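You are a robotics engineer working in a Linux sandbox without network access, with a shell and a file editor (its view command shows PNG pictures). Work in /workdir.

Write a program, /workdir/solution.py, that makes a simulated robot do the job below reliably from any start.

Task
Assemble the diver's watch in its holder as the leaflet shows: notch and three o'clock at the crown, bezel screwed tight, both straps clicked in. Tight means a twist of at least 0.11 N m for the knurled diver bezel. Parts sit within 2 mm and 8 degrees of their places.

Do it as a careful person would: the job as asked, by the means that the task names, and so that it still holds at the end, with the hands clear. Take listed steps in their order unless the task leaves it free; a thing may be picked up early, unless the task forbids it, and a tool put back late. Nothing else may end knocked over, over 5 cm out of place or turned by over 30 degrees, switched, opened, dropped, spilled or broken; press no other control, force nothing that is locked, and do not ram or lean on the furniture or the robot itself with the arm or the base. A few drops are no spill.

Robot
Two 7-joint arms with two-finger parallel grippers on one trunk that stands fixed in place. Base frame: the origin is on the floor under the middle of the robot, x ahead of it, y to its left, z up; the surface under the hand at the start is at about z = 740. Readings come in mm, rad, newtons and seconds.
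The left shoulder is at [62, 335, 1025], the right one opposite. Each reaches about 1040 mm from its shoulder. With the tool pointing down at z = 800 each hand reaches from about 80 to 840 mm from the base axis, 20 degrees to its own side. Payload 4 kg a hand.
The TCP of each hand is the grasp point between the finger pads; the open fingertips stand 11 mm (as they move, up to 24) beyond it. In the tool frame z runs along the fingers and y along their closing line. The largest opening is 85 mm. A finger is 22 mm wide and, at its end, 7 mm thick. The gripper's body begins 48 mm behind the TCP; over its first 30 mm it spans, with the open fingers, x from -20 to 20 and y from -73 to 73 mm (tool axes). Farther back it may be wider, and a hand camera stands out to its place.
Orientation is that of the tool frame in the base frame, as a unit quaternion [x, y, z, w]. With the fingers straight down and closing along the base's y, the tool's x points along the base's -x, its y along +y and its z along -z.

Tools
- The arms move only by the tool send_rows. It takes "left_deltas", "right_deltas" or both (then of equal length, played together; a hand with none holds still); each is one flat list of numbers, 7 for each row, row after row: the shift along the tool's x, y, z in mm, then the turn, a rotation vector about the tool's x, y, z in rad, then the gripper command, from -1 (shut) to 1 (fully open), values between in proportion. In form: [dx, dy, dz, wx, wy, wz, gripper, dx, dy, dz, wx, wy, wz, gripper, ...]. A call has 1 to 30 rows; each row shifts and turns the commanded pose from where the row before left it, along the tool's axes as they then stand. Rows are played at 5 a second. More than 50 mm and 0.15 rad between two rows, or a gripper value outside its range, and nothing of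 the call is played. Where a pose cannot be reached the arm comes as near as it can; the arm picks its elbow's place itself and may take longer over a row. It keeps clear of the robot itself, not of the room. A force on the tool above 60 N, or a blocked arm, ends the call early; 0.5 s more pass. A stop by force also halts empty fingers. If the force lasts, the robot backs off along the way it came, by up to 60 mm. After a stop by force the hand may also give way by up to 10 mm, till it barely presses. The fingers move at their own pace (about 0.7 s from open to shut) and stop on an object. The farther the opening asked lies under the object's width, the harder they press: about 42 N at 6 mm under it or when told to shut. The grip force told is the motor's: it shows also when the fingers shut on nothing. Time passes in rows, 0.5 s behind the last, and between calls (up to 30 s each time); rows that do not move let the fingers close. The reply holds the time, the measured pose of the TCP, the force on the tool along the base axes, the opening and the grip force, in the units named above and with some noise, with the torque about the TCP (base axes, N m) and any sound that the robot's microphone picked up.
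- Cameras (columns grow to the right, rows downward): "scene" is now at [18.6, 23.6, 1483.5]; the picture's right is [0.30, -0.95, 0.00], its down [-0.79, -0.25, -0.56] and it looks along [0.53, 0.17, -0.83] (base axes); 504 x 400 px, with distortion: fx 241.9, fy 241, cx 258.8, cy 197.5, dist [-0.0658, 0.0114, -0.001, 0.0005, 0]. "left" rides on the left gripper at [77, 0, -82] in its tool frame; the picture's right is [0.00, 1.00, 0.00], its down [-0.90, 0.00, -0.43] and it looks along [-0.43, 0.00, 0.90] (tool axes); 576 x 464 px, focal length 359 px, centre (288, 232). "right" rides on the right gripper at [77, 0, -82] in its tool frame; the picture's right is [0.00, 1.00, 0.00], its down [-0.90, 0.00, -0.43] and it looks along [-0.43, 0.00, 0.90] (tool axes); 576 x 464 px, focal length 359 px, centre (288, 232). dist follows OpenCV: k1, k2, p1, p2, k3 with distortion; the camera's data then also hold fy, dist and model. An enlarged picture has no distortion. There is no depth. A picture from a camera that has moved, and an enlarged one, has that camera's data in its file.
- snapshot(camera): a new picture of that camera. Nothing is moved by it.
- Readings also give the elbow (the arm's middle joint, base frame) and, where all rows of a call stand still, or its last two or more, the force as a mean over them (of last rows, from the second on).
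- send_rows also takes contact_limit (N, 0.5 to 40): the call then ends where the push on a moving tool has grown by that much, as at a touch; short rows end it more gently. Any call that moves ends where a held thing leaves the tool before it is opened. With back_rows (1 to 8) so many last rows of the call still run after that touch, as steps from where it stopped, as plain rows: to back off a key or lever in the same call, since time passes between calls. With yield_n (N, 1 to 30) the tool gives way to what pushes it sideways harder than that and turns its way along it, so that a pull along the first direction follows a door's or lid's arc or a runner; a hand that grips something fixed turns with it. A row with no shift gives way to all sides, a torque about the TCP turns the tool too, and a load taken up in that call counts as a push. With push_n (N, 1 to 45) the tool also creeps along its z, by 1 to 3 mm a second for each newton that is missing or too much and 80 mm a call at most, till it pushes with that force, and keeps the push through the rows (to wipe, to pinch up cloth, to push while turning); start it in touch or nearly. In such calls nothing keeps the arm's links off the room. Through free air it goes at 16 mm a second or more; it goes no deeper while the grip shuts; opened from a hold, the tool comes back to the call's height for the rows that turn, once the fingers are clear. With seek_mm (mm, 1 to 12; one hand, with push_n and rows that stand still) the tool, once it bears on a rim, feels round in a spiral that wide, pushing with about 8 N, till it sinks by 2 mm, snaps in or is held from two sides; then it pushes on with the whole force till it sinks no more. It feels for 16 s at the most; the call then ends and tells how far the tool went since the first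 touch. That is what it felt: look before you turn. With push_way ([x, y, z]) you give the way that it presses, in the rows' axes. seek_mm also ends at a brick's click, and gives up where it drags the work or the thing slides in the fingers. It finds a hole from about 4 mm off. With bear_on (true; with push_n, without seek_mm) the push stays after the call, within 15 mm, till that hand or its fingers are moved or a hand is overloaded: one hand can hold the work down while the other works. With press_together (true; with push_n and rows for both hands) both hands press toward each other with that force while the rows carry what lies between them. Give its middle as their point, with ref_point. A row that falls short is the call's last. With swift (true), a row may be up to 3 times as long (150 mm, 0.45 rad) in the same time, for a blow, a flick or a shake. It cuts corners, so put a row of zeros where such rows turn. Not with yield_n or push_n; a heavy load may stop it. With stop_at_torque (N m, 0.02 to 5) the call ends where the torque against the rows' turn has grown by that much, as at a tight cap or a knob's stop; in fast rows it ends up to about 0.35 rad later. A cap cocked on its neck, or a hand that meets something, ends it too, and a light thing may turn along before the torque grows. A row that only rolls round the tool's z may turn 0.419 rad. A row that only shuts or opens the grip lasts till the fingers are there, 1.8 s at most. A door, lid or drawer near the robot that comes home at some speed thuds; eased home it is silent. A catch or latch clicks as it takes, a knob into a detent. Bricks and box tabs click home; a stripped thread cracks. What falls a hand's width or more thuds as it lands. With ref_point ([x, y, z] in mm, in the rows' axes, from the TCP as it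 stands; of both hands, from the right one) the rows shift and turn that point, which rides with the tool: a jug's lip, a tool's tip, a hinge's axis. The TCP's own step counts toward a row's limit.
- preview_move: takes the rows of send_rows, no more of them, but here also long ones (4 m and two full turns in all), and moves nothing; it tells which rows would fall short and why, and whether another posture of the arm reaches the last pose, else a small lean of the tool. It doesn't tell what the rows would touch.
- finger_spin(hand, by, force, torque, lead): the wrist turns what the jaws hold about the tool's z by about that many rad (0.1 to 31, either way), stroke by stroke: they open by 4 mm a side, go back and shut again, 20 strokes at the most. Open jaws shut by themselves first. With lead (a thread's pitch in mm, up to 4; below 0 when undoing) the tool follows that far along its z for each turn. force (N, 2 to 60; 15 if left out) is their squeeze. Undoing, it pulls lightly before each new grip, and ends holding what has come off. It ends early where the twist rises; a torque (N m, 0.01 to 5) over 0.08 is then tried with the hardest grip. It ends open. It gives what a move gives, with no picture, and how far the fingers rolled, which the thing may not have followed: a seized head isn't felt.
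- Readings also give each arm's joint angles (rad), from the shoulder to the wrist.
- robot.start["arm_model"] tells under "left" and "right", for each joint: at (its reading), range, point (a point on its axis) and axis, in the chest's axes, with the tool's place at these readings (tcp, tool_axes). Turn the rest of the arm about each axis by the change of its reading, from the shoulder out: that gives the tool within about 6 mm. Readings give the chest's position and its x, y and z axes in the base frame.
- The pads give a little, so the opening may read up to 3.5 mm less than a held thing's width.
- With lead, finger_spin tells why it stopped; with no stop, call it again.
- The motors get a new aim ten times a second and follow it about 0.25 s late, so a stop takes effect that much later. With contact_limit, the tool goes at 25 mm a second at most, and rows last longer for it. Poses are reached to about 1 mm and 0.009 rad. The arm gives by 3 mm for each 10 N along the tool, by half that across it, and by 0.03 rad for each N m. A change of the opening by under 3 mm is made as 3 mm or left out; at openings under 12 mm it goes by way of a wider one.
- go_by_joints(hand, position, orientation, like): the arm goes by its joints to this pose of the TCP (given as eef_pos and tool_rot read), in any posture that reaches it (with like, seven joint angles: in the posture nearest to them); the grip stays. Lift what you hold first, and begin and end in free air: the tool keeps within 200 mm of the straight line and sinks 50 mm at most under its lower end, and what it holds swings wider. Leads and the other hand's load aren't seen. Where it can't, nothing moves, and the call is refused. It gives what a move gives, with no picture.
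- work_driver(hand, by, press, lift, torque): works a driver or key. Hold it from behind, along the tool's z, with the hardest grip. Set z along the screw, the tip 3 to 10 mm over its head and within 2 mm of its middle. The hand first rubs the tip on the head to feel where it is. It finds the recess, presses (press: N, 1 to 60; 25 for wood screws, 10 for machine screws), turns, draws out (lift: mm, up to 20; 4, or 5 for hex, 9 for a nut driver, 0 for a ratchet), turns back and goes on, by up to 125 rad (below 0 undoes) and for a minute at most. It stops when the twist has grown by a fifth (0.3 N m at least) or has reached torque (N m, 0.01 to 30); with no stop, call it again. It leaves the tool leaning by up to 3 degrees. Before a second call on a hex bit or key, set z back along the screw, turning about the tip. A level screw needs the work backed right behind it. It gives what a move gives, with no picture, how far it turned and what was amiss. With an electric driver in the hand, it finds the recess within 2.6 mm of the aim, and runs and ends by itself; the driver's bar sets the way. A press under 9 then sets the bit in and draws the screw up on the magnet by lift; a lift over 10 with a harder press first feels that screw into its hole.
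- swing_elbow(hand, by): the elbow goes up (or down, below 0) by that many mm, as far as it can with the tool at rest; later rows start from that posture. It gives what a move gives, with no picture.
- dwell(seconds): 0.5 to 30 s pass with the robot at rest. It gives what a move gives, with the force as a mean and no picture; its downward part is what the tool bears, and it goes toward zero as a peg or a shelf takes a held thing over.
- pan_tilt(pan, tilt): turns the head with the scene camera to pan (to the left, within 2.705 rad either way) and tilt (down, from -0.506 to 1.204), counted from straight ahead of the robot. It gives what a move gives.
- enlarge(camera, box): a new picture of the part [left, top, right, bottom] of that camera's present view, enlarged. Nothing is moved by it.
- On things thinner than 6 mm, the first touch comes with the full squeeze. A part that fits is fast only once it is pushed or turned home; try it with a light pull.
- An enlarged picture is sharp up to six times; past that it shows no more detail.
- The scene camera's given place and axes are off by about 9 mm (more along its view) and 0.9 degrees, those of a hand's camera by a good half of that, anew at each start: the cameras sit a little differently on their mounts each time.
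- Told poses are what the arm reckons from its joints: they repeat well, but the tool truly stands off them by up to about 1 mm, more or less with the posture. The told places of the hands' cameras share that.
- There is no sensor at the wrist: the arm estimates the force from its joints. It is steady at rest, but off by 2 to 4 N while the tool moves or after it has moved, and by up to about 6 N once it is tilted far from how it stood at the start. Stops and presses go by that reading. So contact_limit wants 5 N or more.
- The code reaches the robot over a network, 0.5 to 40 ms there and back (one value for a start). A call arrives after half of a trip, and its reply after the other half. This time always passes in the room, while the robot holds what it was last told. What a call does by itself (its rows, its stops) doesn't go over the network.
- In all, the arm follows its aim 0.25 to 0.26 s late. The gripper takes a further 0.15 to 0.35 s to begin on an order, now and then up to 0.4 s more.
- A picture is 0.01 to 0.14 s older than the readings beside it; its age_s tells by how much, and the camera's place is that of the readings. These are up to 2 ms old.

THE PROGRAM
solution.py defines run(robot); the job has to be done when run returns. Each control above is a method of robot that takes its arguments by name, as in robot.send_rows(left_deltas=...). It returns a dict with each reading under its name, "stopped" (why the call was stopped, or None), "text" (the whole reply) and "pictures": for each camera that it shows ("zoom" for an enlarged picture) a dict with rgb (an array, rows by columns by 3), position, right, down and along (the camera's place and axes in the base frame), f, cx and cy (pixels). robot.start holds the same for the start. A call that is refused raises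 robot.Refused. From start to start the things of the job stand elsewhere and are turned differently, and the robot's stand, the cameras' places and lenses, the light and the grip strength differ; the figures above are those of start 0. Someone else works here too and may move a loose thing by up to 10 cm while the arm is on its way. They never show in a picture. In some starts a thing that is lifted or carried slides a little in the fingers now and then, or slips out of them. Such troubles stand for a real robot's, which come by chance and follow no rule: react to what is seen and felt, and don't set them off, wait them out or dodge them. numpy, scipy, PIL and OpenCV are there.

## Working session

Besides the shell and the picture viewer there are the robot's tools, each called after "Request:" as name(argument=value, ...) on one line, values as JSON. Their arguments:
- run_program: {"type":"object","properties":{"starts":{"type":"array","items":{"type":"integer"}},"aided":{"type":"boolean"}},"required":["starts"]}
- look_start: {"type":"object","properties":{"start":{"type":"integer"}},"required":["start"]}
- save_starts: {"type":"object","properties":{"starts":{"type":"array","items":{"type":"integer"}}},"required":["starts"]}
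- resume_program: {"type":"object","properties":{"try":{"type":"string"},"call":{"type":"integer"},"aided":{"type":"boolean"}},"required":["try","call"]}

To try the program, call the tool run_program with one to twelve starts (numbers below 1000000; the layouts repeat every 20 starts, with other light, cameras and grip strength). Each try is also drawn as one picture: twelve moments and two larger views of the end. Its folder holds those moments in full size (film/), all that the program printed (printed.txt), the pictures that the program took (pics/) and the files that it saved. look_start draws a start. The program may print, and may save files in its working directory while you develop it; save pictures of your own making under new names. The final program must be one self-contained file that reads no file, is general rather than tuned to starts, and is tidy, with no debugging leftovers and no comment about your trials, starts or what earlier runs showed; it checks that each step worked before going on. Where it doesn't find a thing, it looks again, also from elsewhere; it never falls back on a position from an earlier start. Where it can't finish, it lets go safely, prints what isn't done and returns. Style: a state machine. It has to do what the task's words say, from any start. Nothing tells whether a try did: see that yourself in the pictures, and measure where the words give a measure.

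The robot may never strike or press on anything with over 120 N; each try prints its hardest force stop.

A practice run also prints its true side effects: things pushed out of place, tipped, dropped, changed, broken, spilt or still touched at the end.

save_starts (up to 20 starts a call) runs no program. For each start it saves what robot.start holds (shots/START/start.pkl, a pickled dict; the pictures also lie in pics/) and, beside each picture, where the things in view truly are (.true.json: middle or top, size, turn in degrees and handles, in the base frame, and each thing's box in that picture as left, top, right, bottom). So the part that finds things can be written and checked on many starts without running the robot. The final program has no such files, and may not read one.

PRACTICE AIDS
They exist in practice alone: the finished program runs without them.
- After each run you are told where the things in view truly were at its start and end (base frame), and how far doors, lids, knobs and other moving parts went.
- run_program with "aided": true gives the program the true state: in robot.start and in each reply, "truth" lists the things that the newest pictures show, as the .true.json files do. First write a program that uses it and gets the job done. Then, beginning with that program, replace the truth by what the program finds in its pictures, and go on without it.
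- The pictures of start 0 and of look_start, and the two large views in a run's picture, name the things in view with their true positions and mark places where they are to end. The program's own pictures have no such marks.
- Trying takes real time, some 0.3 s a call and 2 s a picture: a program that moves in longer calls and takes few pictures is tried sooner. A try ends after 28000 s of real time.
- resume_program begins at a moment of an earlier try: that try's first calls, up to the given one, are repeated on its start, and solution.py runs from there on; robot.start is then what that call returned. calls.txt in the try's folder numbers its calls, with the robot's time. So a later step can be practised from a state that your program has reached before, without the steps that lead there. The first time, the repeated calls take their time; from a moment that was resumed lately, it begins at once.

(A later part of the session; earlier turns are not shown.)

Request:
run_program(starts=[270,271,272,273,274,275,276,277,278,279,280,281])

```text
start 270: the program ran to its end; ended at 1145 s after 704 calls; force stops 0; side effects: none; picture: runs/093_start270/film.png
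truly, at the start (base frame, mm): steel diver case middle [679.0, 284.0, 765.0], turned -94.0 degrees; notched casing ring middle [647.0, 360.0, 761.0], turned -94.0 degrees; blue dial movement middle [586.0, 291.0, 763.0], turned -94.0 degrees; orange dial ring middle [537.0, 369.0, 760.0], turned -94.0 degrees; thick diver crystal middle [497.0, 298.0, 761.0], turned -94.0 degrees; knurled diver bezel middle [703.0, -18.0, 763.0], turned -81.0 degrees; short diver strap middle [557.0, 32.0, 762.0], turned -81.0 degrees; long diver strap middle [565.0, -39.0, 761.0], turned -81.0 degrees; clock battery middle [457.0, -227.0, 761.0], turned -90.0 degrees; strap parts board middle [604.0, 3.0, 752.0], turned -81.0 degrees; rubber shaft washer middle [457.0, -305.0, 760.0], turned -90.0 degrees; washer board middle [457.0, -315.0, 750.0], turned -90.0 degrees; blue dial pan middle [620.0, -330.0, 760.0], turned -90.0 degrees; case parts board middle [594.0, 326.0, 750.0], turned -94.0 degrees; dial rest middle [620.0, -330.0, 746.0], turned -90.0 degrees; knurled shaft nut middle [457.0, -415.0, 762.0], turned -90.0 degrees
truly, at the end (base frame, mm): steel diver case middle [570.0, 156.0, 770.0], turned -90.0 degrees; notched casing ring middle [571.0, 156.0, 768.0], turned -89.0 degrees; blue dial movement middle [570.0, 156.0, 769.0], turned -90.0 degrees; stemmed diver crown middle [570.0, 136.0, 768.0], turned -90.0 degrees; orange dial ring middle [571.0, 156.0, 773.0], turned -90.0 degrees; thick diver crystal middle [570.0, 156.0, 775.0], turned -91.0 degrees; knurled diver bezel middle [570.0, 156.0, 775.0], turned -179.0 degrees; short diver strap middle [639.0, 157.0, 769.0], turned -89.0 degrees; long diver strap middle [489.0, 156.0, 768.0], turned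 -90.0 degrees; strap parts board middle [604.0, 3.0, 752.0], turned -81.0 degrees; case parts board middle [594.0, 326.0, 750.0], turned -94.0 degrees; knurled shaft nut middle [457.0, -415.0, 762.0], turned -90.0 degrees; brass shaft washer middle [457.0, -360.0, 760.0], turned -90.0 degrees; blue dial pan middle [620.0, -330.0, 760.0], turned -90.0 degrees; rubber shaft washer middle [457.0, -305.0, 760.0], turned -90.0 degrees; dial rest middle [620.0, -330.0, 746.0], turned -90.0 degrees
SET_DOWN, casing ring: stopped in row 4 (left hand): the held thing left the tool; the commanded pose is now the measured one
CHECK, casing ring: it is not at its seat
PICK, casing ring: the fingers did not get hold of it
The watch is assembled.

start 271: the program ran to its end; ended at 1090 s after 753 calls; force stops 0; side effects: none; picture: runs/093_start271/film.png
truly, at the start (base frame, mm): steel diver case middle [534.0, 264.0, 765.0], turned -88.0 degrees; notched casing ring middle [493.0, 336.0, 761.0], turned -88.0 degrees; blue dial movement middle [441.0, 260.0, 763.0], turned -88.0 degrees; stemmed diver crown middle [555.0, 79.0, 763.0], turned -87.0 degrees; orange dial ring middle [383.0, 332.0, 760.0], turned -88.0 degrees; knurled diver bezel middle [559.0, 1.0, 763.0], turned -87.0 degrees; short diver strap middle [418.0, 66.0, 762.0], turned -87.0 degrees; long diver strap middle [419.0, -6.0, 761.0], turned -87.0 degrees; case parts board middle [445.0, 296.0, 750.0], turned -88.0 degrees; strap parts board middle [462.0, 33.0, 752.0], turned -87.0 degrees; clock battery middle [357.0, -227.0, 761.0], turned -90.0 degrees; rubber shaft washer middle [357.0, -305.0, 760.0], turned -90.0 degrees; washer board middle [357.0, -315.0, 750.0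], turned -90.0 degrees; brass shaft washer middle [357.0, -360.0, 760.0], turned -90.0 degrees; blue dial pan middle [520.0, -330.0, 760.0], turned -90.0 degrees
truly, at the end (base frame, mm): steel diver case middle [470.0, 156.0, 770.0], turned -90.0 degrees; notched casing ring middle [470.0, 156.0, 768.0], turned -91.0 degrees; blue dial movement middle [470.0, 157.0, 769.0], turned -90.0 degrees; stemmed diver crown middle [470.0, 136.0, 768.0], turned -90.0 degrees; orange dial ring middle [470.0, 156.0, 773.0], turned -91.0 degrees; thick diver crystal middle [470.0, 156.0, 775.0], turned -92.0 degrees; knurled diver bezel middle [470.0, 156.0, 774.0], turned -137.0 degrees; short diver strap middle [539.0, 157.0, 769.0], turned -88.0 degrees; long diver strap middle [388.0, 157.0, 768.0], turned -91.0 degrees; strap parts board middle [462.0, 33.0, 752.0], turned -87.0 degrees; case parts board middle [445.0, 296.0, 750.0], turned -88.0 degrees; knurled shaft nut middle [357.0, -415.0, 762.0], turned -90.0 degrees; brass shaft washer middle [357.0, -360.0, 760.0], turned -90.0 degrees; rubber shaft washer middle [357.0, -305.0, 760.0], turned -90.0 degrees; washer board middle [357.0, -315.0, 750.0], turned -90.0 degrees; clock battery middle [357.0, -227.0, 761.0], turned -90.0 degrees
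SET_DOWN, case: stopped in row 5 (left hand): the held thing left the tool; the commanded pose is now the measured one
CHECK, case: the case is not seated in the holder
PICK, case: the fingers did not get hold of it
The watch is assembled.

start 272: the program ran to its end; ended at 1389 s after 862 calls; force stops 0; side effects: none; picture: runs/093_start272/film.png
truly, at the start (base frame, mm): steel diver case middle [548.0, 285.0, 765.0], turned -85.0 degrees; notched casing ring middle [504.0, 355.0, 761.0], turned -85.0 degrees; blue dial movement middle [456.0, 277.0, 763.0], turned -85.0 degrees; stemmed diver crown middle [548.0, -8.0, 763.0], turned -114.0 degrees; orange dial ring middle [394.0, 345.0, 760.0], turned -85.0 degrees; thick diver crystal middle [366.0, 268.0, 761.0], turned -85.0 degrees; knurled diver bezel middle [517.0, -79.0, 763.0], turned -114.0 degrees; short diver strap middle [420.0, 42.0, 762.0], turned -114.0 degrees; long diver strap middle [388.0, -23.0, 761.0], turned -114.0 degrees; strap parts board middle [444.0, -8.0, 752.0], turned -114.0 degrees; clock battery middle [307.0, -227.0, 761.0], turned -90.0 degrees; case parts board middle [457.0, 313.0, 750.0], turned -85.0 degrees; rubber shaft washer middle [307.0, -305.0, 760.0], turned -90.0 degrees; washer board middle [307.0, -315.0, 750.0], turned -90.0 degrees; blue dial pan middle [470.0, -330.0, 760.0], turned -90.0 degrees; dial rest middle [470.0, -330.0, 746.0], turned -90.0 degrees
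truly, at the end (base frame, mm): steel diver case middle [341.0, 23.0, 755.0], turned -93.0 degrees; notched casing ring middle [341.0, 23.0, 753.0], turned -92.0 degrees; blue dial movement middle [341.0, 23.0, 754.0], turned -92.0 degrees; orange dial ring middle [341.0, 23.0, 758.0], turned -92.0 degrees; thick diver crystal middle [341.0, 23.0, 760.0], turned -93.0 degrees; knurled diver bezel middle [341.0, 23.0, 760.0], turned -128.0 degrees; short diver strap middle [410.0, 21.0, 754.0], turned -92.0 degrees; long diver strap middle [389.0, -26.0, 761.0], turned -111.0 degrees; strap parts board middle [444.0, -8.0, 752.0], turned -114.0 degrees; knurled shaft nut middle [307.0, -415.0, 762.0], turned -90.0 degrees; brass shaft washer middle [307.0, -360.0, 760.0], turned -90.0 degrees; rubber shaft washer middle [307.0, -305.0, 760.0], turned -90.0 degrees; clock battery middle [307.0, -227.0, 761.0], turned -90.0 degrees; blue dial pan middle [470.0, -330.0, 760.0], turned -90.0 degrees; washer board middle [307.0, -315.0, 750.0], turned -90.0 degrees; dial rest middle [470.0, -330.0, 746.0], turned -90.0 degrees
LAY_ON, long strap: stopped in row 5 (left hand): the held thing left the tool; the commanded pose is now the measured one
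CHECK, long strap: it is not at its seat
PICK, long strap: something is in the way of the hand
LAY_ON, long strap: it catches on the case
RECOVER, long strap: the case is not seated in the holder
RECOVER, long strap: the case is not seated in the holder
RECOVER, long strap: the case is not seated in the holder
RECOVER, long strap: the case is not seated in the holder
RECOVER, long strap: the case is not seated in the holder
RECOVER, long strap: the case is not seated in the holder
RECOVER, long strap: the case is not seated in the holder
RECOVER, long strap: the case is not seated in the holder
RECOVER, long strap: the case is not seated in the holder
Not done: long strap

start 273: the program ran to its end; ended at 842 s after 659 calls; force stops 0; side effects: none; picture: runs/093_start273/film.png
truly, at the start (base frame, mm): steel diver case middle [615.0, 305.0, 765.0], turned -105.0 degrees; notched casing ring middle [598.0, 387.0, 761.0], turned -105.0 degrees; blue dial movement middle [525.0, 330.0, 763.0], turned -105.0 degrees; stemmed diver crown middle [609.0, 28.0, 763.0], turned -110.0 degrees; orange dial ring middle [492.0, 416.0, 760.0], turned -105.0 degrees; thick diver crystal middle [439.0, 354.0, 761.0], turned -105.0 degrees; knurled diver bezel middle [582.0, -45.0, 763.0], turned -110.0 degrees; short diver strap middle [477.0, 69.0, 762.0], turned -110.0 degrees; long diver strap middle [451.0, 2.0, 761.0], turned -110.0 degrees; strap parts board middle [505.0, 21.0, 752.0], turned -110.0 degrees; case parts board middle [540.0, 363.0, 750.0], turned -105.0 degrees; clock battery middle [407.0, -177.0, 761.0], turned -90.0 degrees; rubber shaft washer middle [407.0, -255.0, 760.0], turned -90.0 degrees; washer board middle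 [407.0, -265.0, 750.0], turned -90.0 degrees; brass shaft washer middle [407.0, -310.0, 760.0], turned -90.0 degrees; leaflet middle [826.0, 262.0, 873.0], turned -92.0 degrees
truly, at the end (base frame, mm): steel diver case middle [520.0, 206.0, 770.0], turned -90.0 degrees; notched casing ring middle [521.0, 206.0, 768.0], turned -90.0 degrees; blue dial movement middle [520.0, 206.0, 769.0], turned -91.0 degrees; stemmed diver crown middle [520.0, 186.0, 768.0], turned -90.0 degrees; orange dial ring middle [520.0, 206.0, 773.0], turned -93.0 degrees; thick diver crystal middle [520.0, 206.0, 775.0], turned -92.0 degrees; knurled diver bezel middle [520.0, 206.0, 775.0], turned -106.0 degrees; short diver strap middle [589.0, 207.0, 769.0], turned -89.0 degrees; long diver strap middle [439.0, 205.0, 768.0], turned -89.0 degrees; case parts board middle [540.0, 363.0, 750.0], turned -105.0 degrees; strap parts board middle [505.0, 21.0, 752.0], turned -110.0 degrees; knurled shaft nut middle [407.0, -365.0, 762.0], turned -90.0 degrees; leaflet middle [826.0, 262.0, 873.0], turned -92.0 degrees; brass shaft washer middle [407.0, -310.0, 760.0], turned -90.0 degrees; rubber shaft washer middle [407.0, -255.0, 760.0], turned -90.0 degrees; washer board middle [407.0, -265.0, 750.0], turned -90.0 degrees
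The watch is assembled.

start 274: the program ran to its end; ended at 1051 s after 695 calls; force stops 0; side effects: none; picture: runs/093_start274/film.png
truly, at the start (base frame, mm): steel diver case middle [514.0, 252.0, 765.0], turned -87.0 degrees; notched casing ring middle [471.0, 324.0, 761.0], turned -87.0 degrees; blue dial movement middle [421.0, 247.0, 763.0], turned -87.0 degrees; stemmed diver crown middle [590.0, -23.0, 763.0], turned -116.0 degrees; orange dial ring middle [362.0, 317.0, 760.0], turned -87.0 degrees; thick diver crystal middle [331.0, 242.0, 761.0], turned -87.0 degrees; knurled diver bezel middle [555.0, -93.0, 763.0], turned -116.0 degrees; short diver strap middle [464.0, 33.0, 762.0], turned -116.0 degrees; long diver strap middle [430.0, -31.0, 761.0], turned -116.0 degrees; strap parts board middle [486.0, -18.0, 752.0], turned -116.0 degrees; case parts board middle [424.0, 283.0, 750.0], turned -87.0 degrees; clock battery middle [357.0, -227.0, 761.0], turned -90.0 degrees; rubber shaft washer middle [357.0, -305.0, 760.0], turned -90.0 degrees; washer board middle [357.0, -315.0, 750.0], turned -90.0 degrees
truly, at the end (base frame, mm): steel diver case middle [470.0, 156.0, 770.0], turned -90.0 degrees; notched casing ring middle [470.0, 156.0, 768.0], turned -90.0 degrees; blue dial movement middle [470.0, 156.0, 769.0], turned -91.0 degrees; stemmed diver crown middle [470.0, 136.0, 768.0], turned -90.0 degrees; orange dial ring middle [470.0, 156.0, 773.0], turned -91.0 degrees; thick diver crystal middle [470.0, 156.0, 775.0], turned -91.0 degrees; knurled diver bezel middle [470.0, 156.0, 775.0], turned -121.0 degrees; short diver strap middle [539.0, 156.0, 769.0], turned -90.0 degrees; long diver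 strap middle [389.0, 157.0, 768.0], turned -91.0 degrees; case parts board middle [424.0, 283.0, 750.0], turned -87.0 degrees; strap parts board middle [486.0, -18.0, 752.0], turned -116.0 degrees; blue dial pan middle [520.0, -330.0, 760.0], turned -90.0 degrees; dial rest middle [520.0, -330.0, 746.0], turned -90.0 degrees; wooden clock case middle [529.0, -515.0, 751.0], turned -90.0 degrees; knurled shaft nut middle [357.0, -415.0, 762.0], turned -90.0 degrees; brass shaft washer middle [357.0, -360.0, 760.0], turned -90.0 degrees
SET_DOWN, casing ring: stopped in row 7 (left hand): the held thing left the tool; the commanded pose is now the measured one
CHECK, casing ring: it is not at its seat
The watch is assembled.

start 275: the program ran to its end; ended at 803 s after 580 calls; force stops 0; side effects: none; picture: runs/093_start275/film.png
truly, at the start (base frame, mm): steel diver case middle [620.0, 250.0, 765.0], turned -99.0 degrees; notched casing ring middle [593.0, 329.0, 761.0], turned -99.0 degrees; blue dial movement middle [528.0, 264.0, 763.0], turned -99.0 degrees; stemmed diver crown middle [648.0, 38.0, 763.0], turned -82.0 degrees; orange dial ring middle [485.0, 345.0, 760.0], turned -99.0 degrees; thick diver crystal middle [439.0, 277.0, 761.0], turned -99.0 degrees; knurled diver bezel middle [659.0, -39.0, 763.0], turned -82.0 degrees; short diver strap middle [512.0, 12.0, 762.0], turned -82.0 degrees; long diver strap middle [520.0, -59.0, 761.0], turned -82.0 degrees; strap parts board middle [560.0, -17.0, 752.0], turned -82.0 degrees; clock battery middle [457.0, -227.0, 761.0], turned -90.0 degrees; rubber shaft washer middle [457.0, -305.0, 760.0], turned -90.0 degrees; case parts board middle [538.0, 299.0, 750.0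], turned -99.0 degrees; washer board middle [457.0, -315.0, 750.0], turned -90.0 degrees; blue dial pan middle [620.0, -330.0, 760.0], turned -90.0 degrees; dial rest middle [620.0, -330.0, 746.0], turned -90.0 degrees
truly, at the end (base frame, mm): steel diver case middle [570.0, 156.0, 770.0], turned -90.0 degrees; notched casing ring middle [570.0, 156.0, 768.0], turned -90.0 degrees; blue dial movement middle [570.0, 156.0, 769.0], turned -93.0 degrees; stemmed diver crown middle [570.0, 136.0, 768.0], turned -90.0 degrees; orange dial ring middle [570.0, 156.0, 773.0], turned -91.0 degrees; thick diver crystal middle [570.0, 156.0, 775.0], turned -91.0 degrees; knurled diver bezel middle [570.0, 156.0, 775.0], turned -122.0 degrees; short diver strap middle [639.0, 156.0, 769.0], turned -89.0 degrees; long diver strap middle [489.0, 156.0, 768.0], turned -90.0 degrees; case parts board middle [538.0, 299.0, 750.0], turned -99.0 degrees; strap parts board middle [560.0, -17.0, 752.0], turned -82.0 degrees; knurled shaft nut middle [457.0, -415.0, 762.0], turned -90.0 degrees; brass shaft washer middle [457.0, -360.0, 760.0], turned -90.0 degrees; blue dial pan middle [620.0, -330.0, 760.0], turned -90.0 degrees; rubber shaft washer middle [457.0, -305.0, 760.0], turned -90.0 degrees; dial rest middle [620.0, -330.0, 746.0], turned -90.0 degrees
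The watch is assembled.

start 276: the program ran to its end; ended at 1265 s after 869 calls; force stops 0; side effects: none; picture: runs/093_start276/film.png
truly, at the start (base frame, mm): steel diver case middle [575.0, 335.0, 765.0], turned -97.0 degrees; notched casing ring middle [547.0, 413.0, 761.0], turned -97.0 degrees; blue dial movement middle [483.0, 346.0, 763.0], turned -97.0 degrees; stemmed diver crown middle [624.0, 171.0, 763.0], turned -75.0 degrees; orange dial ring middle [438.0, 427.0, 760.0], turned -97.0 degrees; thick diver crystal middle [394.0, 358.0, 761.0], turned -97.0 degrees; knurled diver bezel middle [644.0, 97.0, 763.0], turned -75.0 degrees; short diver strap middle [492.0, 131.0, 762.0], turned -75.0 degrees; long diver strap middle [509.0, 61.0, 761.0], turned -75.0 degrees; case parts board middle [493.0, 382.0, 750.0], turned -97.0 degrees; clock battery middle [407.0, -127.0, 761.0], turned -90.0 degrees; rubber shaft washer middle [407.0, -205.0, 760.0], turned -90.0 degrees; washer board middle [407.0, -215.0, 750.0], turned -90.0 degrees; strap parts board middle [543.0, 107.0, 752.0], turned -75.0 degrees; brass shaft washer middle [407.0, -260.0, 760.0], turned -90.0 degrees; blue dial pan middle [570.0, -230.0, 760.0], turned -90.0 degrees
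truly, at the end (base frame, mm): steel diver case middle [520.0, 256.0, 770.0], turned -90.0 degrees; notched casing ring middle [521.0, 256.0, 768.0], turned -91.0 degrees; blue dial movement middle [521.0, 256.0, 769.0], turned -90.0 degrees; stemmed diver crown middle [520.0, 236.0, 768.0], turned -90.0 degrees; orange dial ring middle [520.0, 256.0, 773.0], turned -90.0 degrees; thick diver crystal middle [520.0, 256.0, 775.0], turned -98.0 degrees; knurled diver bezel middle [520.0, 256.0, 775.0], turned -125.0 degrees; short diver strap middle [589.0, 256.0, 769.0], turned -91.0 degrees; long diver strap middle [439.0, 256.0, 768.0], turned -90.0 degrees; case parts board middle [493.0, 382.0, 750.0], turned -97.0 degrees; strap parts board middle [549.0, 94.0, 752.0], turned -71.0 degrees; knurled shaft nut middle [407.0, -315.0, 762.0], turned -90.0 degrees; leaflet middle [827.0, 330.0, 873.0], turned -90.0 degrees; brass shaft washer middle [407.0, -260.0, 760.0], turned -90.0 degrees; rubber shaft washer middle [407.0, -205.0, 760.0], turned -90.0 degrees; washer board middle [407.0, -215.0, 750.0], turned -90.0 degrees
LAY_ON, short strap: stopped in row 5 (left hand): the held thing left the tool; the commanded pose is now the measured one
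CHECK, short strap: it is not at its seat
LAY_ON, long strap: stopped in row 7 (left hand): the held thing left the tool; the commanded pose is now the measured one
CHECK, long strap: it is not at its seat
The watch is assembled.

start 277: the program ran to its end; ended at 734 s after 554 calls; force stops 0; side effects: none; picture: runs/093_start277/film.png
truly, at the start (base frame, mm): steel diver case middle [598.0, 296.0, 765.0], turned -77.0 degrees; notched casing ring middle [544.0, 359.0, 761.0], turned -77.0 degrees; blue dial movement middle [508.0, 274.0, 763.0], turned -77.0 degrees; stemmed diver crown middle [566.0, 72.0, 763.0], turned -79.0 degrees; orange dial ring middle [437.0, 334.0, 760.0], turned -77.0 degrees; thick diver crystal middle [420.0, 253.0, 761.0], turned -77.0 degrees; knurled diver bezel middle [582.0, -4.0, 763.0], turned -79.0 degrees; short diver strap middle [433.0, 40.0, 762.0], turned -79.0 degrees; long diver strap middle [444.0, -32.0, 761.0], turned -79.0 degrees; strap parts board middle [481.0, 13.0, 752.0], turned -79.0 degrees; case parts board middle [505.0, 310.0, 750.0], turned -77.0 degrees; clock battery middle [407.0, -227.0, 761.0], turned -90.0 degrees; rubber shaft washer middle [407.0, -305.0, 760.0], turned -90.0 degrees; washer board middle [407.0, -315.0, 750.0], turned -90.0 degrees; brass shaft washer middle [407.0, -360.0, 760.0], turned -90.0 degrees; blue dial pan middle [570.0, -330.0, 760.0], turned -90.0 degrees
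truly, at the end (base frame, mm): steel diver case middle [520.0, 156.0, 770.0], turned -90.0 degrees; notched casing ring middle [520.0, 156.0, 768.0], turned -90.0 degrees; blue dial movement middle [520.0, 156.0, 769.0], turned -93.0 degrees; stemmed diver crown middle [520.0, 136.0, 768.0], turned -89.0 degrees; orange dial ring middle [520.0, 156.0, 773.0], turned -92.0 degrees; thick diver crystal middle [520.0, 156.0, 775.0], turned -93.0 degrees; knurled diver bezel middle [520.0, 156.0, 775.0], turned -126.0 degrees; short diver strap middle [589.0, 157.0, 769.0], turned -89.0 degrees; long diver strap middle [438.0, 155.0, 768.0], turned -89.0 degrees; strap parts board middle [481.0, 13.0, 752.0], turned -79.0 degrees; case parts board middle [505.0, 310.0, 750.0], turned -77.0 degrees; knurled shaft nut middle [407.0, -415.0, 762.0], turned -90.0 degrees; brass shaft washer middle [407.0, -360.0, 760.0], turned -90.0 degrees; rubber shaft washer middle [407.0, -305.0, 760.0], turned -90.0 degrees; washer board middle [407.0, -315.0, 750.0], turned -90.0 degrees; leaflet middle [785.0, 37.0, 873.0], turned -91.0 degrees
The watch is assembled.

start 278: the program ran to its end; ended at 917 s after 662 calls; force stops 0; side effects: none; picture: runs/093_start278/film.png
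truly, at the start (base frame, mm): steel diver case middle [628.0, 296.0, 765.0], turned -103.0 degrees; notched casing ring middle [608.0, 377.0, 761.0], turned -103.0 degrees; blue dial movement middle [538.0, 317.0, 763.0], turned -103.0 degrees; stemmed diver crown middle [572.0, 64.0, 763.0], turned -107.0 degrees; orange dial ring middle [501.0, 402.0, 760.0], turned -103.0 degrees; thick diver crystal middle [450.0, 338.0, 761.0], turned -103.0 degrees; knurled diver bezel middle [549.0, -10.0, 763.0], turned -107.0 degrees; short diver strap middle [439.0, 98.0, 762.0], turned -107.0 degrees; long diver strap middle [415.0, 30.0, 761.0], turned -107.0 degrees; strap parts board middle [469.0, 52.0, 752.0], turned -107.0 degrees; clock battery middle [407.0, -177.0, 761.0], turned -90.0 degrees; case parts board middle [551.0, 351.0, 750.0], turned -103.0 degrees; rubber shaft washer middle [407.0, -255.0, 760.0], turned -90.0 degrees; washer board middle [407.0, -265.0, 750.0], turned -90.0 degrees; brass shaft washer middle [407.0, -310.0, 760.0], turned -90.0 degrees
truly, at the end (base frame, mm): steel diver case middle [520.0, 206.0, 770.0], turned -90.0 degrees; notched casing ring middle [521.0, 206.0, 768.0], turned -90.0 degrees; blue dial movement middle [520.0, 206.0, 769.0], turned -90.0 degrees; stemmed diver crown middle [520.0, 186.0, 768.0], turned -89.0 degrees; orange dial ring middle [520.0, 206.0, 773.0], turned -91.0 degrees; thick diver crystal middle [520.0, 206.0, 775.0], turned -91.0 degrees; knurled diver bezel middle [520.0, 206.0, 775.0], turned -122.0 degrees; short diver strap middle [589.0, 206.0, 769.0], turned -91.0 degrees; long diver strap middle [439.0, 206.0, 768.0], turned -90.0 degrees; strap parts board middle [469.0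, 52.0, 752.0], turned -107.0 degrees; case parts board middle [551.0, 351.0, 750.0], turned -103.0 degrees; knurled shaft nut middle [407.0, -365.0, 762.0], turned -90.0 degrees; leaflet middle [844.0, 233.0, 873.0], turned -95.0 degrees; brass shaft washer middle [407.0, -310.0, 760.0], turned -90.0 degrees; rubber shaft washer middle [407.0, -255.0, 760.0], turned -90.0 degrees; washer board middle [407.0, -265.0, 750.0], turned -90.0 degrees
SET_DOWN, case: stopped in row 5 (left hand): the held thing left the tool; the commanded pose is now the measured one
CHECK, case: the case is not seated in the holder
The watch is assembled.

start 279: the program ran to its end; ended at 911 s after 649 calls; force stops 0; side effects: none; picture: runs/093_start279/film.png
truly, at the start (base frame, mm): steel diver case middle [534.0, 286.0, 765.0], turned -96.0 degrees; notched casing ring middle [504.0, 364.0, 761.0], turned -96.0 degrees; blue dial movement middle [442.0, 296.0, 763.0], turned -96.0 degrees; stemmed diver crown middle [497.0, 107.0, 763.0], turned -69.0 degrees; orange dial ring middle [395.0, 375.0, 760.0], turned -96.0 degrees; thick diver crystal middle [352.0, 305.0, 761.0], turned -96.0 degrees; knurled diver bezel middle [525.0, 35.0, 763.0], turned -69.0 degrees; short diver strap middle [371.0, 52.0, 762.0], turned -69.0 degrees; long diver strap middle [395.0, -16.0, 761.0], turned -69.0 degrees; strap parts board middle [424.0, 34.0, 752.0], turned -69.0 degrees; clock battery middle [357.0, -177.0, 761.0], turned -90.0 degrees; rubber shaft washer middle [357.0, -255.0, 760.0], turned -90.0 degrees; washer board middle [357.0, -265.0, 750.0], turned -90.0 degrees; case parts board middle [451.0, 331.0, 750.0], turned -96.0 degrees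; brass shaft washer middle [357.0, -310.0, 760.0], turned -90.0 degrees; blue dial pan middle [520.0, -280.0, 760.0], turned -90.0 degrees
truly, at the end (base frame, mm): steel diver case middle [470.0, 206.0, 770.0], turned -90.0 degrees; notched casing ring middle [471.0, 206.0, 768.0], turned -90.0 degrees; blue dial movement middle [470.0, 206.0, 769.0], turned -90.0 degrees; stemmed diver crown middle [470.0, 186.0, 768.0], turned -91.0 degrees; orange dial ring middle [471.0, 206.0, 773.0], turned -90.0 degrees; thick diver crystal middle [470.0, 206.0, 775.0], turned -90.0 degrees; knurled diver bezel middle [470.0, 206.0, 775.0], turned -87.0 degrees; short diver strap middle [539.0, 206.0, 769.0], turned -89.0 degrees; long diver strap middle [389.0, 207.0, 768.0], turned -91.0 degrees; case parts board middle [451.0, 331.0, 750.0], turned -96.0 degrees; strap parts board middle [423.0, 34.0, 752.0], turned -69.0 degrees; knurled shaft nut middle [357.0, -365.0, 762.0], turned -90.0 degrees; brass shaft washer middle [357.0, -310.0, 760.0], turned -90.0 degrees; rubber shaft washer middle [357.0, -255.0, 760.0], turned -90.0 degrees; leaflet middle [739.0, 113.0, 873.0], turned -83.0 degrees; washer board middle [357.0, -265.0, 750.0], turned -90.0 degrees
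LAY_ON, bezel: stopped in row 5 (left hand): the held thing left the tool; the commanded pose is now the measured one
CHECK, bezel: it is not at its seat
REVIEW, watch: the crown is not at its seat
The watch is assembled.

start 280: the program ran to its end; ended at 1290 s after 767 calls; force stops 0; side effects: none; picture: runs/093_start280/film.png
truly, at the start (base frame, mm): steel diver case middle [610.0, 238.0, 765.0], turned -101.0 degrees; notched casing ring middle [586.0, 318.0, 761.0], turned -101.0 degrees; blue dial movement middle [518.0, 255.0, 763.0], turned -101.0 degrees; stemmed diver crown middle [607.0, 64.0, 763.0], turned -99.0 degrees; orange dial ring middle [478.0, 338.0, 760.0], turned -101.0 degrees; thick diver crystal middle [430.0, 272.0, 761.0], turned -101.0 degrees; knurled diver bezel middle [595.0, -12.0, 763.0], turned -99.0 degrees; short diver strap middle [470.0, 81.0, 762.0], turned -99.0 degrees; long diver strap middle [456.0, 10.0, 761.0], turned -99.0 degrees; case parts board middle [530.0, 290.0, 750.0], turned -101.0 degrees; clock battery middle [407.0, -227.0, 761.0], turned -90.0 degrees; strap parts board middle [507.0, 38.0, 752.0], turned -99.0 degrees; rubber shaft washer middle [407.0, -305.0, 760.0], turned -90.0 degrees; washer board middle [407.0, -315.0, 750.0], turned -90.0 degrees; brass shaft washer middle [407.0, -360.0, 760.0], turned -90.0 degrees; blue dial pan middle [570.0, -330.0, 760.0], turned -90.0 degrees
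truly, at the end (base frame, mm): steel diver case middle [520.0, 156.0, 770.0], turned -90.0 degrees; notched casing ring middle [520.0, 156.0, 768.0], turned -90.0 degrees; blue dial movement middle [520.0, 156.0, 769.0], turned -90.0 degrees; stemmed diver crown middle [520.0, 136.0, 768.0], turned -90.0 degrees; orange dial ring middle [520.0, 156.0, 773.0], turned -89.0 degrees; thick diver crystal middle [520.0, 156.0, 775.0], turned -91.0 degrees; knurled diver bezel middle [520.0, 156.0, 775.0], turned -122.0 degrees; short diver strap middle [589.0, 156.0, 769.0], turned -90.0 degrees; long diver strap middle [438.0, 157.0, 768.0], turned -91.0 degrees; strap parts board middle [507.0, 38.0, 752.0], turned -99.0 degrees; case parts board middle [527.0, 310.0, 750.0], turned -95.0 degrees; knurled shaft nut middle [407.0, -415.0, 762.0], turned -90.0 degrees; brass shaft washer middle [407.0, -360.0, 760.0], turned -90.0 degrees; rubber shaft washer middle [407.0, -305.0, 760.0], turned -90.0 degrees; washer board middle [407.0, -315.0, 750.0], turned -90.0 degrees; leaflet middle [833.0, 199.0, 873.0], turned -95.0 degrees
SET_DOWN, case: stopped in row 6 (left hand): the held thing left the tool; the commanded pose is now the measured one
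CHECK, case: the case is not seated in the holder
PICK, case: something is in the way of the hand
PICK, case: something is in the way of the hand
PICK, case: the fingers did not get hold of it
SET_DOWN, casing ring: stopped in row 4 (left hand): the held thing left the tool; the commanded pose is now the measured one
CHECK, casing ring: it is not at its seat
The watch is assembled.

start 281: the program ran to its end; ended at 788 s after 606 calls; force stops 0; side effects: none; picture: runs/093_start281/film.png
truly, at the start (base frame, mm): steel diver case middle [662.0, 267.0, 765.0], turned -86.0 degrees; notched casing ring middle [619.0, 338.0, 761.0], turned -86.0 degrees; blue dial movement middle [569.0, 261.0, 763.0], turned -86.0 degrees; stemmed diver crown middle [619.0, 17.0, 763.0], turned -86.0 degrees; orange dial ring middle [509.0, 331.0, 760.0], turned -86.0 degrees; thick diver crystal middle [480.0, 254.0, 761.0], turned -86.0 degrees; knurled diver bezel middle [624.0, -61.0, 763.0], turned -86.0 degrees; short diver strap middle [482.0, 2.0, 762.0], turned -86.0 degrees; long diver strap middle [484.0, -70.0, 761.0], turned -86.0 degrees; case parts board middle [572.0, 297.0, 750.0], turned -86.0 degrees; strap parts board middle [527.0, -31.0, 752.0], turned -86.0 degrees; clock battery middle [457.0, -227.0, 761.0], turned -90.0 degrees; rubber shaft washer middle [457.0, -305.0, 760.0], turned -90.0 degrees; washer board middle [457.0, -315.0, 750.0], turned -90.0 degrees; brass shaft washer middle [457.0, -360.0, 760.0], turned -90.0 degrees; blue dial pan middle [620.0, -330.0, 760.0], turned -90.0 degrees
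truly, at the end (base frame, mm): steel diver case middle [570.0, 156.0, 770.0], turned -90.0 degrees; notched casing ring middle [570.0, 156.0, 768.0], turned -91.0 degrees; blue dial movement middle [570.0, 156.0, 769.0], turned -88.0 degrees; stemmed diver crown middle [570.0, 136.0, 768.0], turned -90.0 degrees; orange dial ring middle [570.0, 156.0, 773.0], turned -92.0 degrees; thick diver crystal middle [570.0, 156.0, 775.0], turned -92.0 degrees; knurled diver bezel middle [570.0, 156.0, 775.0], turned -122.0 degrees; short diver strap middle [639.0, 156.0, 769.0], turned -90.0 degrees; long diver strap middle [488.0, 156.0, 768.0], turned -90.0 degrees; case parts board middle [572.0, 297.0, 750.0], turned -86.0 degrees; strap parts board middle [527.0, -31.0, 752.0], turned -86.0 degrees; knurled shaft nut middle [457.0, -415.0, 762.0], turned -90.0 degrees; brass shaft washer middle [457.0, -360.0, 760.0], turned -90.0 degrees; leaflet middle [846.0, 187.0, 873.0], turned -93.0 degrees; rubber shaft washer middle [457.0, -305.0, 760.0], turned -90.0 degrees; washer board middle [457.0, -315.0, 750.0], turned -90.0 degrees
The watch is assembled.
```

View /workdir/runs/093_start272/film.png

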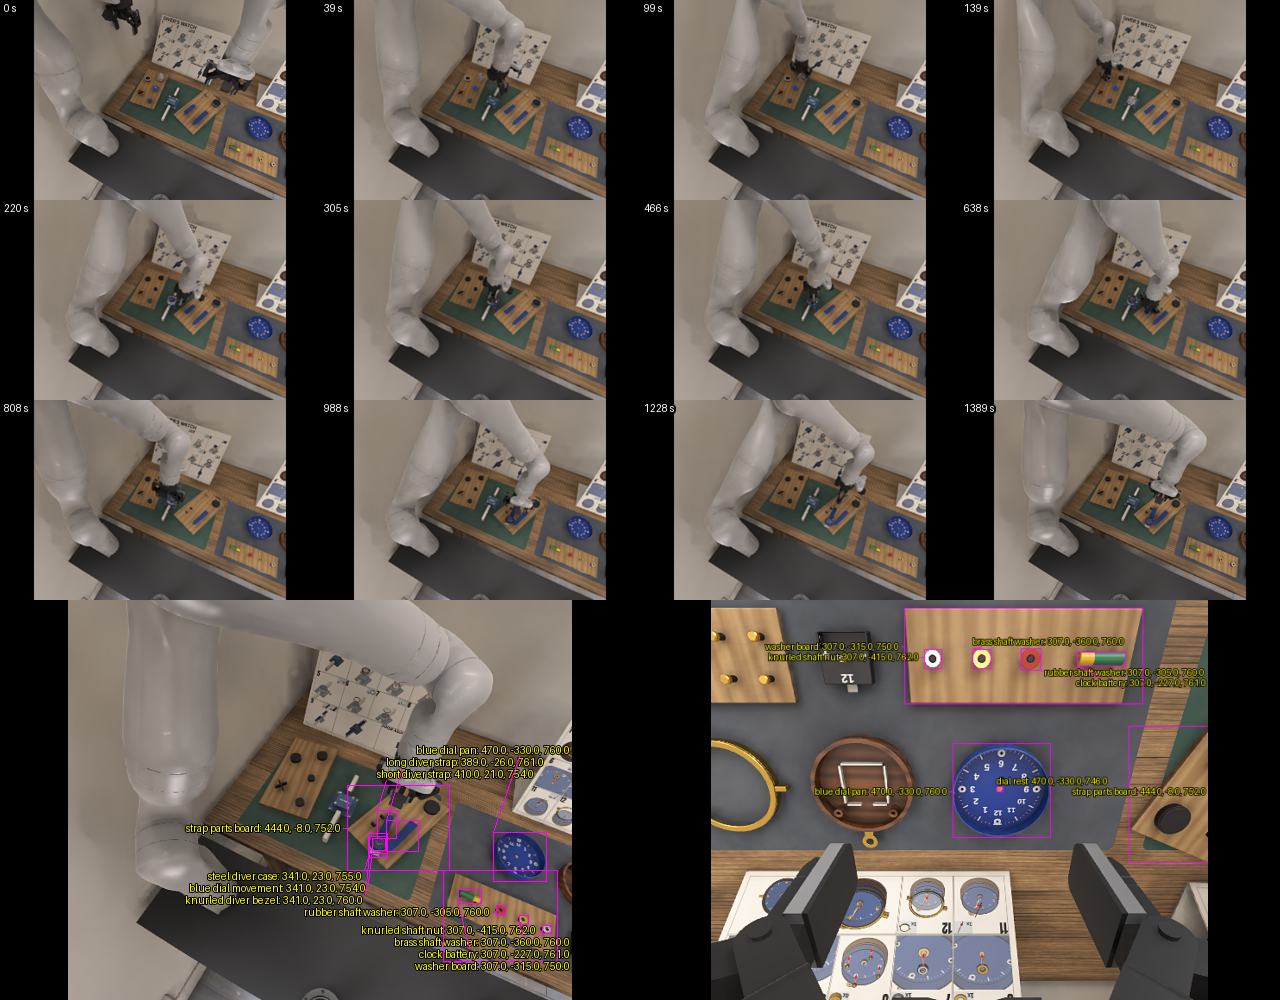

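```bash
cd /workdir; ls runs/093_start272 runs/093_start272/pics | grep -v json | tr '\n' ' ' | cut -c1-3000; echo; awk '{print $1,$2,$4}' runs/093_start272/calls.txt | tail -330 | awk '{ if ($3!=p) {printf "%s:%s(%s) ", $1,$3,$2}; p=$3 }'; cat /tmp/sh.py
```

```text
runs/093_start272: calls.txt film film.png pics printed.txt solution.py  runs/093_start272/pics: 000_left.png 000_right.png 000_scene.png 006_zoom.png 007_zoom.png 008_zoom.png 009_zoom.png 010_zoom.png 011_zoom.png 016_zoom.png 018_zoom.png 022_zoom.png 025_zoom.png 031_zoom.png 034_zoom.png 038_zoom.png 058_zoom.png 061_zoom.png 065_zoom.png 081_zoom.png 093_zoom.png 096_zoom.png 104_zoom.png 108_zoom.png 125_zoom.png 134_zoom.png 137_zoom.png 141_zoom.png 144_zoom.png 157_zoom.png 167_zoom.png 170_zoom.png 174_zoom.png 177_zoom.png 191_zoom.png 216_zoom.png 220_zoom.png 236_zoom.png 239_zoom.png 247_zoom.png 250_zoom.png 269_zoom.png 279_zoom.png 282_zoom.png 285_zoom.png 288_zoom.png 301_zoom.png 312_zoom.png 315_zoom.png 330_zoom.png 333_zoom.png 346_zoom.png 364_zoom.png 367_zoom.png 509_zoom.png 512_zoom.png 523_zoom.png 526_zoom.png 530_zoom.png 532_zoom.png 549_zoom.png 560_zoom.png 573_zoom.png 576_zoom.png 598_zoom.png 601_zoom.png 611_zoom.png 614_zoom.png 618_zoom.png 620_zoom.png 636_zoom.png 638_zoom.png 644_zoom.png 646_zoom.png 651_zoom.png 652_zoom.png 653_zoom.png 654_zoom.png 655_zoom.png 656_zoom.png 666_zoom.png 669_zoom.png 693_zoom.png 695_zoom.png 716_zoom.png 719_zoom.png 742_zoom.png 745_zoom.png 763_zoom.png 766_zoom.png 788_zoom.png 791_zoom.png 808_zoom.png 810_zoom.png 830_zoom.png 833_zoom.png 855_zoom.png 873_zoom.png 875_zoom.png 878_zoom.png 880_zoom.png 883_zoom.png 885_zoom.png 888_zoom.png 890_zoom.png 893_zoom.png 895_zoom.png 898_zoom.png 900_zoom.png 904_zoom.png 906_zoom.png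 909_zoom.png 911_zoom.png 914_zoom.png 916_zoom.png 920_zoom.png 

533:send_rows(693.0) 548:enlarge(711.0) 549:swing_elbow(711.8) 550:send_rows(713.2) 551:enlarge(713.2) 552:send_rows(716.4) 559:swing_elbow(725.4) 560:send_rows(726.7) 561:enlarge(726.8) 562:swing_elbow(727.6) 563:send_rows(729.0) 564:enlarge(729.0) 565:swing_elbow(731.2) 566:send_rows(733.0) 568:enlarge(734.8) 569:send_rows(736.1) 570:enlarge(736.1) 571:send_rows(738.1) 581:go_by_joints(755.0) 582:send_rows(755.9) 585:enlarge(759.8) 586:send_rows(761.2) 587:enlarge(761.2) 588:send_rows(764.0) 590:go_by_joints(771.6) 591:send_rows(772.5) 593:enlarge(774.8) 594:send_rows(776.1) 595:enlarge(776.1) 596:send_rows(808.3) 597:go_by_joints(810.0) 598:send_rows(811.0) 599:enlarge(811.0) 605:go_by_joints(813.1) 606:send_rows(814.1) 608:swing_elbow(819.3) 609:send_rows(821.0) 610:swing_elbow(821.9) 611:send_rows(823.6) 612:swing_elbow(824.7) 613:send_rows(826.5) 614:enlarge(826.5) 615:swing_elbow(827.5) 616:send_rows(828.9) 617:enlarge(828.9) 618:swing_elbow(860.0) 619:send_rows(861.8) 640:enlarge(892.8) 641:send_rows(894.1) 642:enlarge(894.2) 643:send_rows(926.1) 662:enlarge(955.0) 663:swing_elbow(955.8) 664:send_rows(957.2) 665:enlarge(957.2) 666:swing_elbow(988.0) 667:send_rows(990.0) 687:enlarge(1016.6) 688:swing_elbow(1017.4) 689:send_rows(1018.8) 690:enlarge(1018.8) 691:swing_elbow(1049.6) 692:send_rows(1051.6) 707:enlarge(1073.3) 708:swing_elbow(1074.2) 709:send_rows(1075.5) 710:enlarge(1075.5) 711:swing_elbow(1106.3) 712:send_rows(1108.1) 731:enlarge(1133.3) 732:swing_elbow(1134.2) 733:send_rows(1135.5) 734:enlarge(1135.6) 735:swing_elbow(1166.4) 736:send_rows(1168.3) 747:go_by_joints(1188.8) 748:send_rows(1189.7) 750:enlarge(1191.7) 751:send_rows(1193.0) 752:enlarge(1193.1) 753:send_rows(1225.0) 754:swing_elbow(1225.9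) 755:send_rows(1227.8) 767:swing_elbow(1244.3) 768:send_rows(1246.2) 769:swing_elbow(1247.7) 770:send_rows(1249.6) 771:enlarge(1249.6) 772:swing_elbow(1250.8) 773:send_rows(1252.1) 774:enlarge(1252.1) 775:swing_elbow(1283.0) 776:send_rows(1284.1) 790:swing_elbow(1303.1) 791:send_rows(1305.0) 795:enlarge(1310.9) 796:send_rows(1311.9) 813:enlarge(1331.3) 814:send_rows(1332.9) 815:enlarge(1332.9) 816:send_rows(1335.1) 818:enlarge(1336.7) 819:send_rows(1338.2) 820:enlarge(1338.3) 821:send_rows(1340.5) 823:enlarge(1342.1) 824:send_rows(1343.7) 825:enlarge(1343.7) 826:send_rows(1345.8) 828:enlarge(1347.4) 829:send_rows(1348.9) 830:enlarge(1349.0) 831:send_rows(1351.1) 833:enlarge(1352.7) 834:send_rows(1354.2) 835:enlarge(1354.3) 836:send_rows(1356.3) 838:enlarge(1357.9) 839:send_rows(1359.4) 840:enlarge(1359.5) 841:send_rows(1361.5) 843:enlarge(1363.0) 844:send_rows(1364.6) 845:enlarge(1364.6) 846:send_rows(1366.7) 848:enlarge(1368.2) 849:send_rows(1369.8) 850:enlarge(1369.8) 851:send_rows(1371.9) 853:enlarge(1373.5) 854:send_rows(1375.0) 855:enlarge(1375.0) 856:send_rows(1377.0) 859:enlarge(1381.0) 860:send_rows(1383.8) import sys,cv2,numpy as np
run=sys.argv[1]; ims=[]
for n in sys.argv[2:]:
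    im=cv2.imread(f'/workdir/runs/{run}/pics/{int(n):03d}_zoom.png'); im=cv2.resize(im,(400,int(400*im.shape[0]/im.shape[1])))
    t=np.zeros((400,400,3),np.uint8); t[:min(400,im.shape[0])]=im[:400]
    cv2.putText(t,n,(5,20),0,0.7,(0,255,255),2); ims.append(t)
while len(ims)%4: ims.append(np.zeros_like(ims[0]))
cv2.imwrite('/tmp/m.png',np.vstack([np.hstack(ims[i:i+4]) for i in range(0,len(ims),4)]))
```

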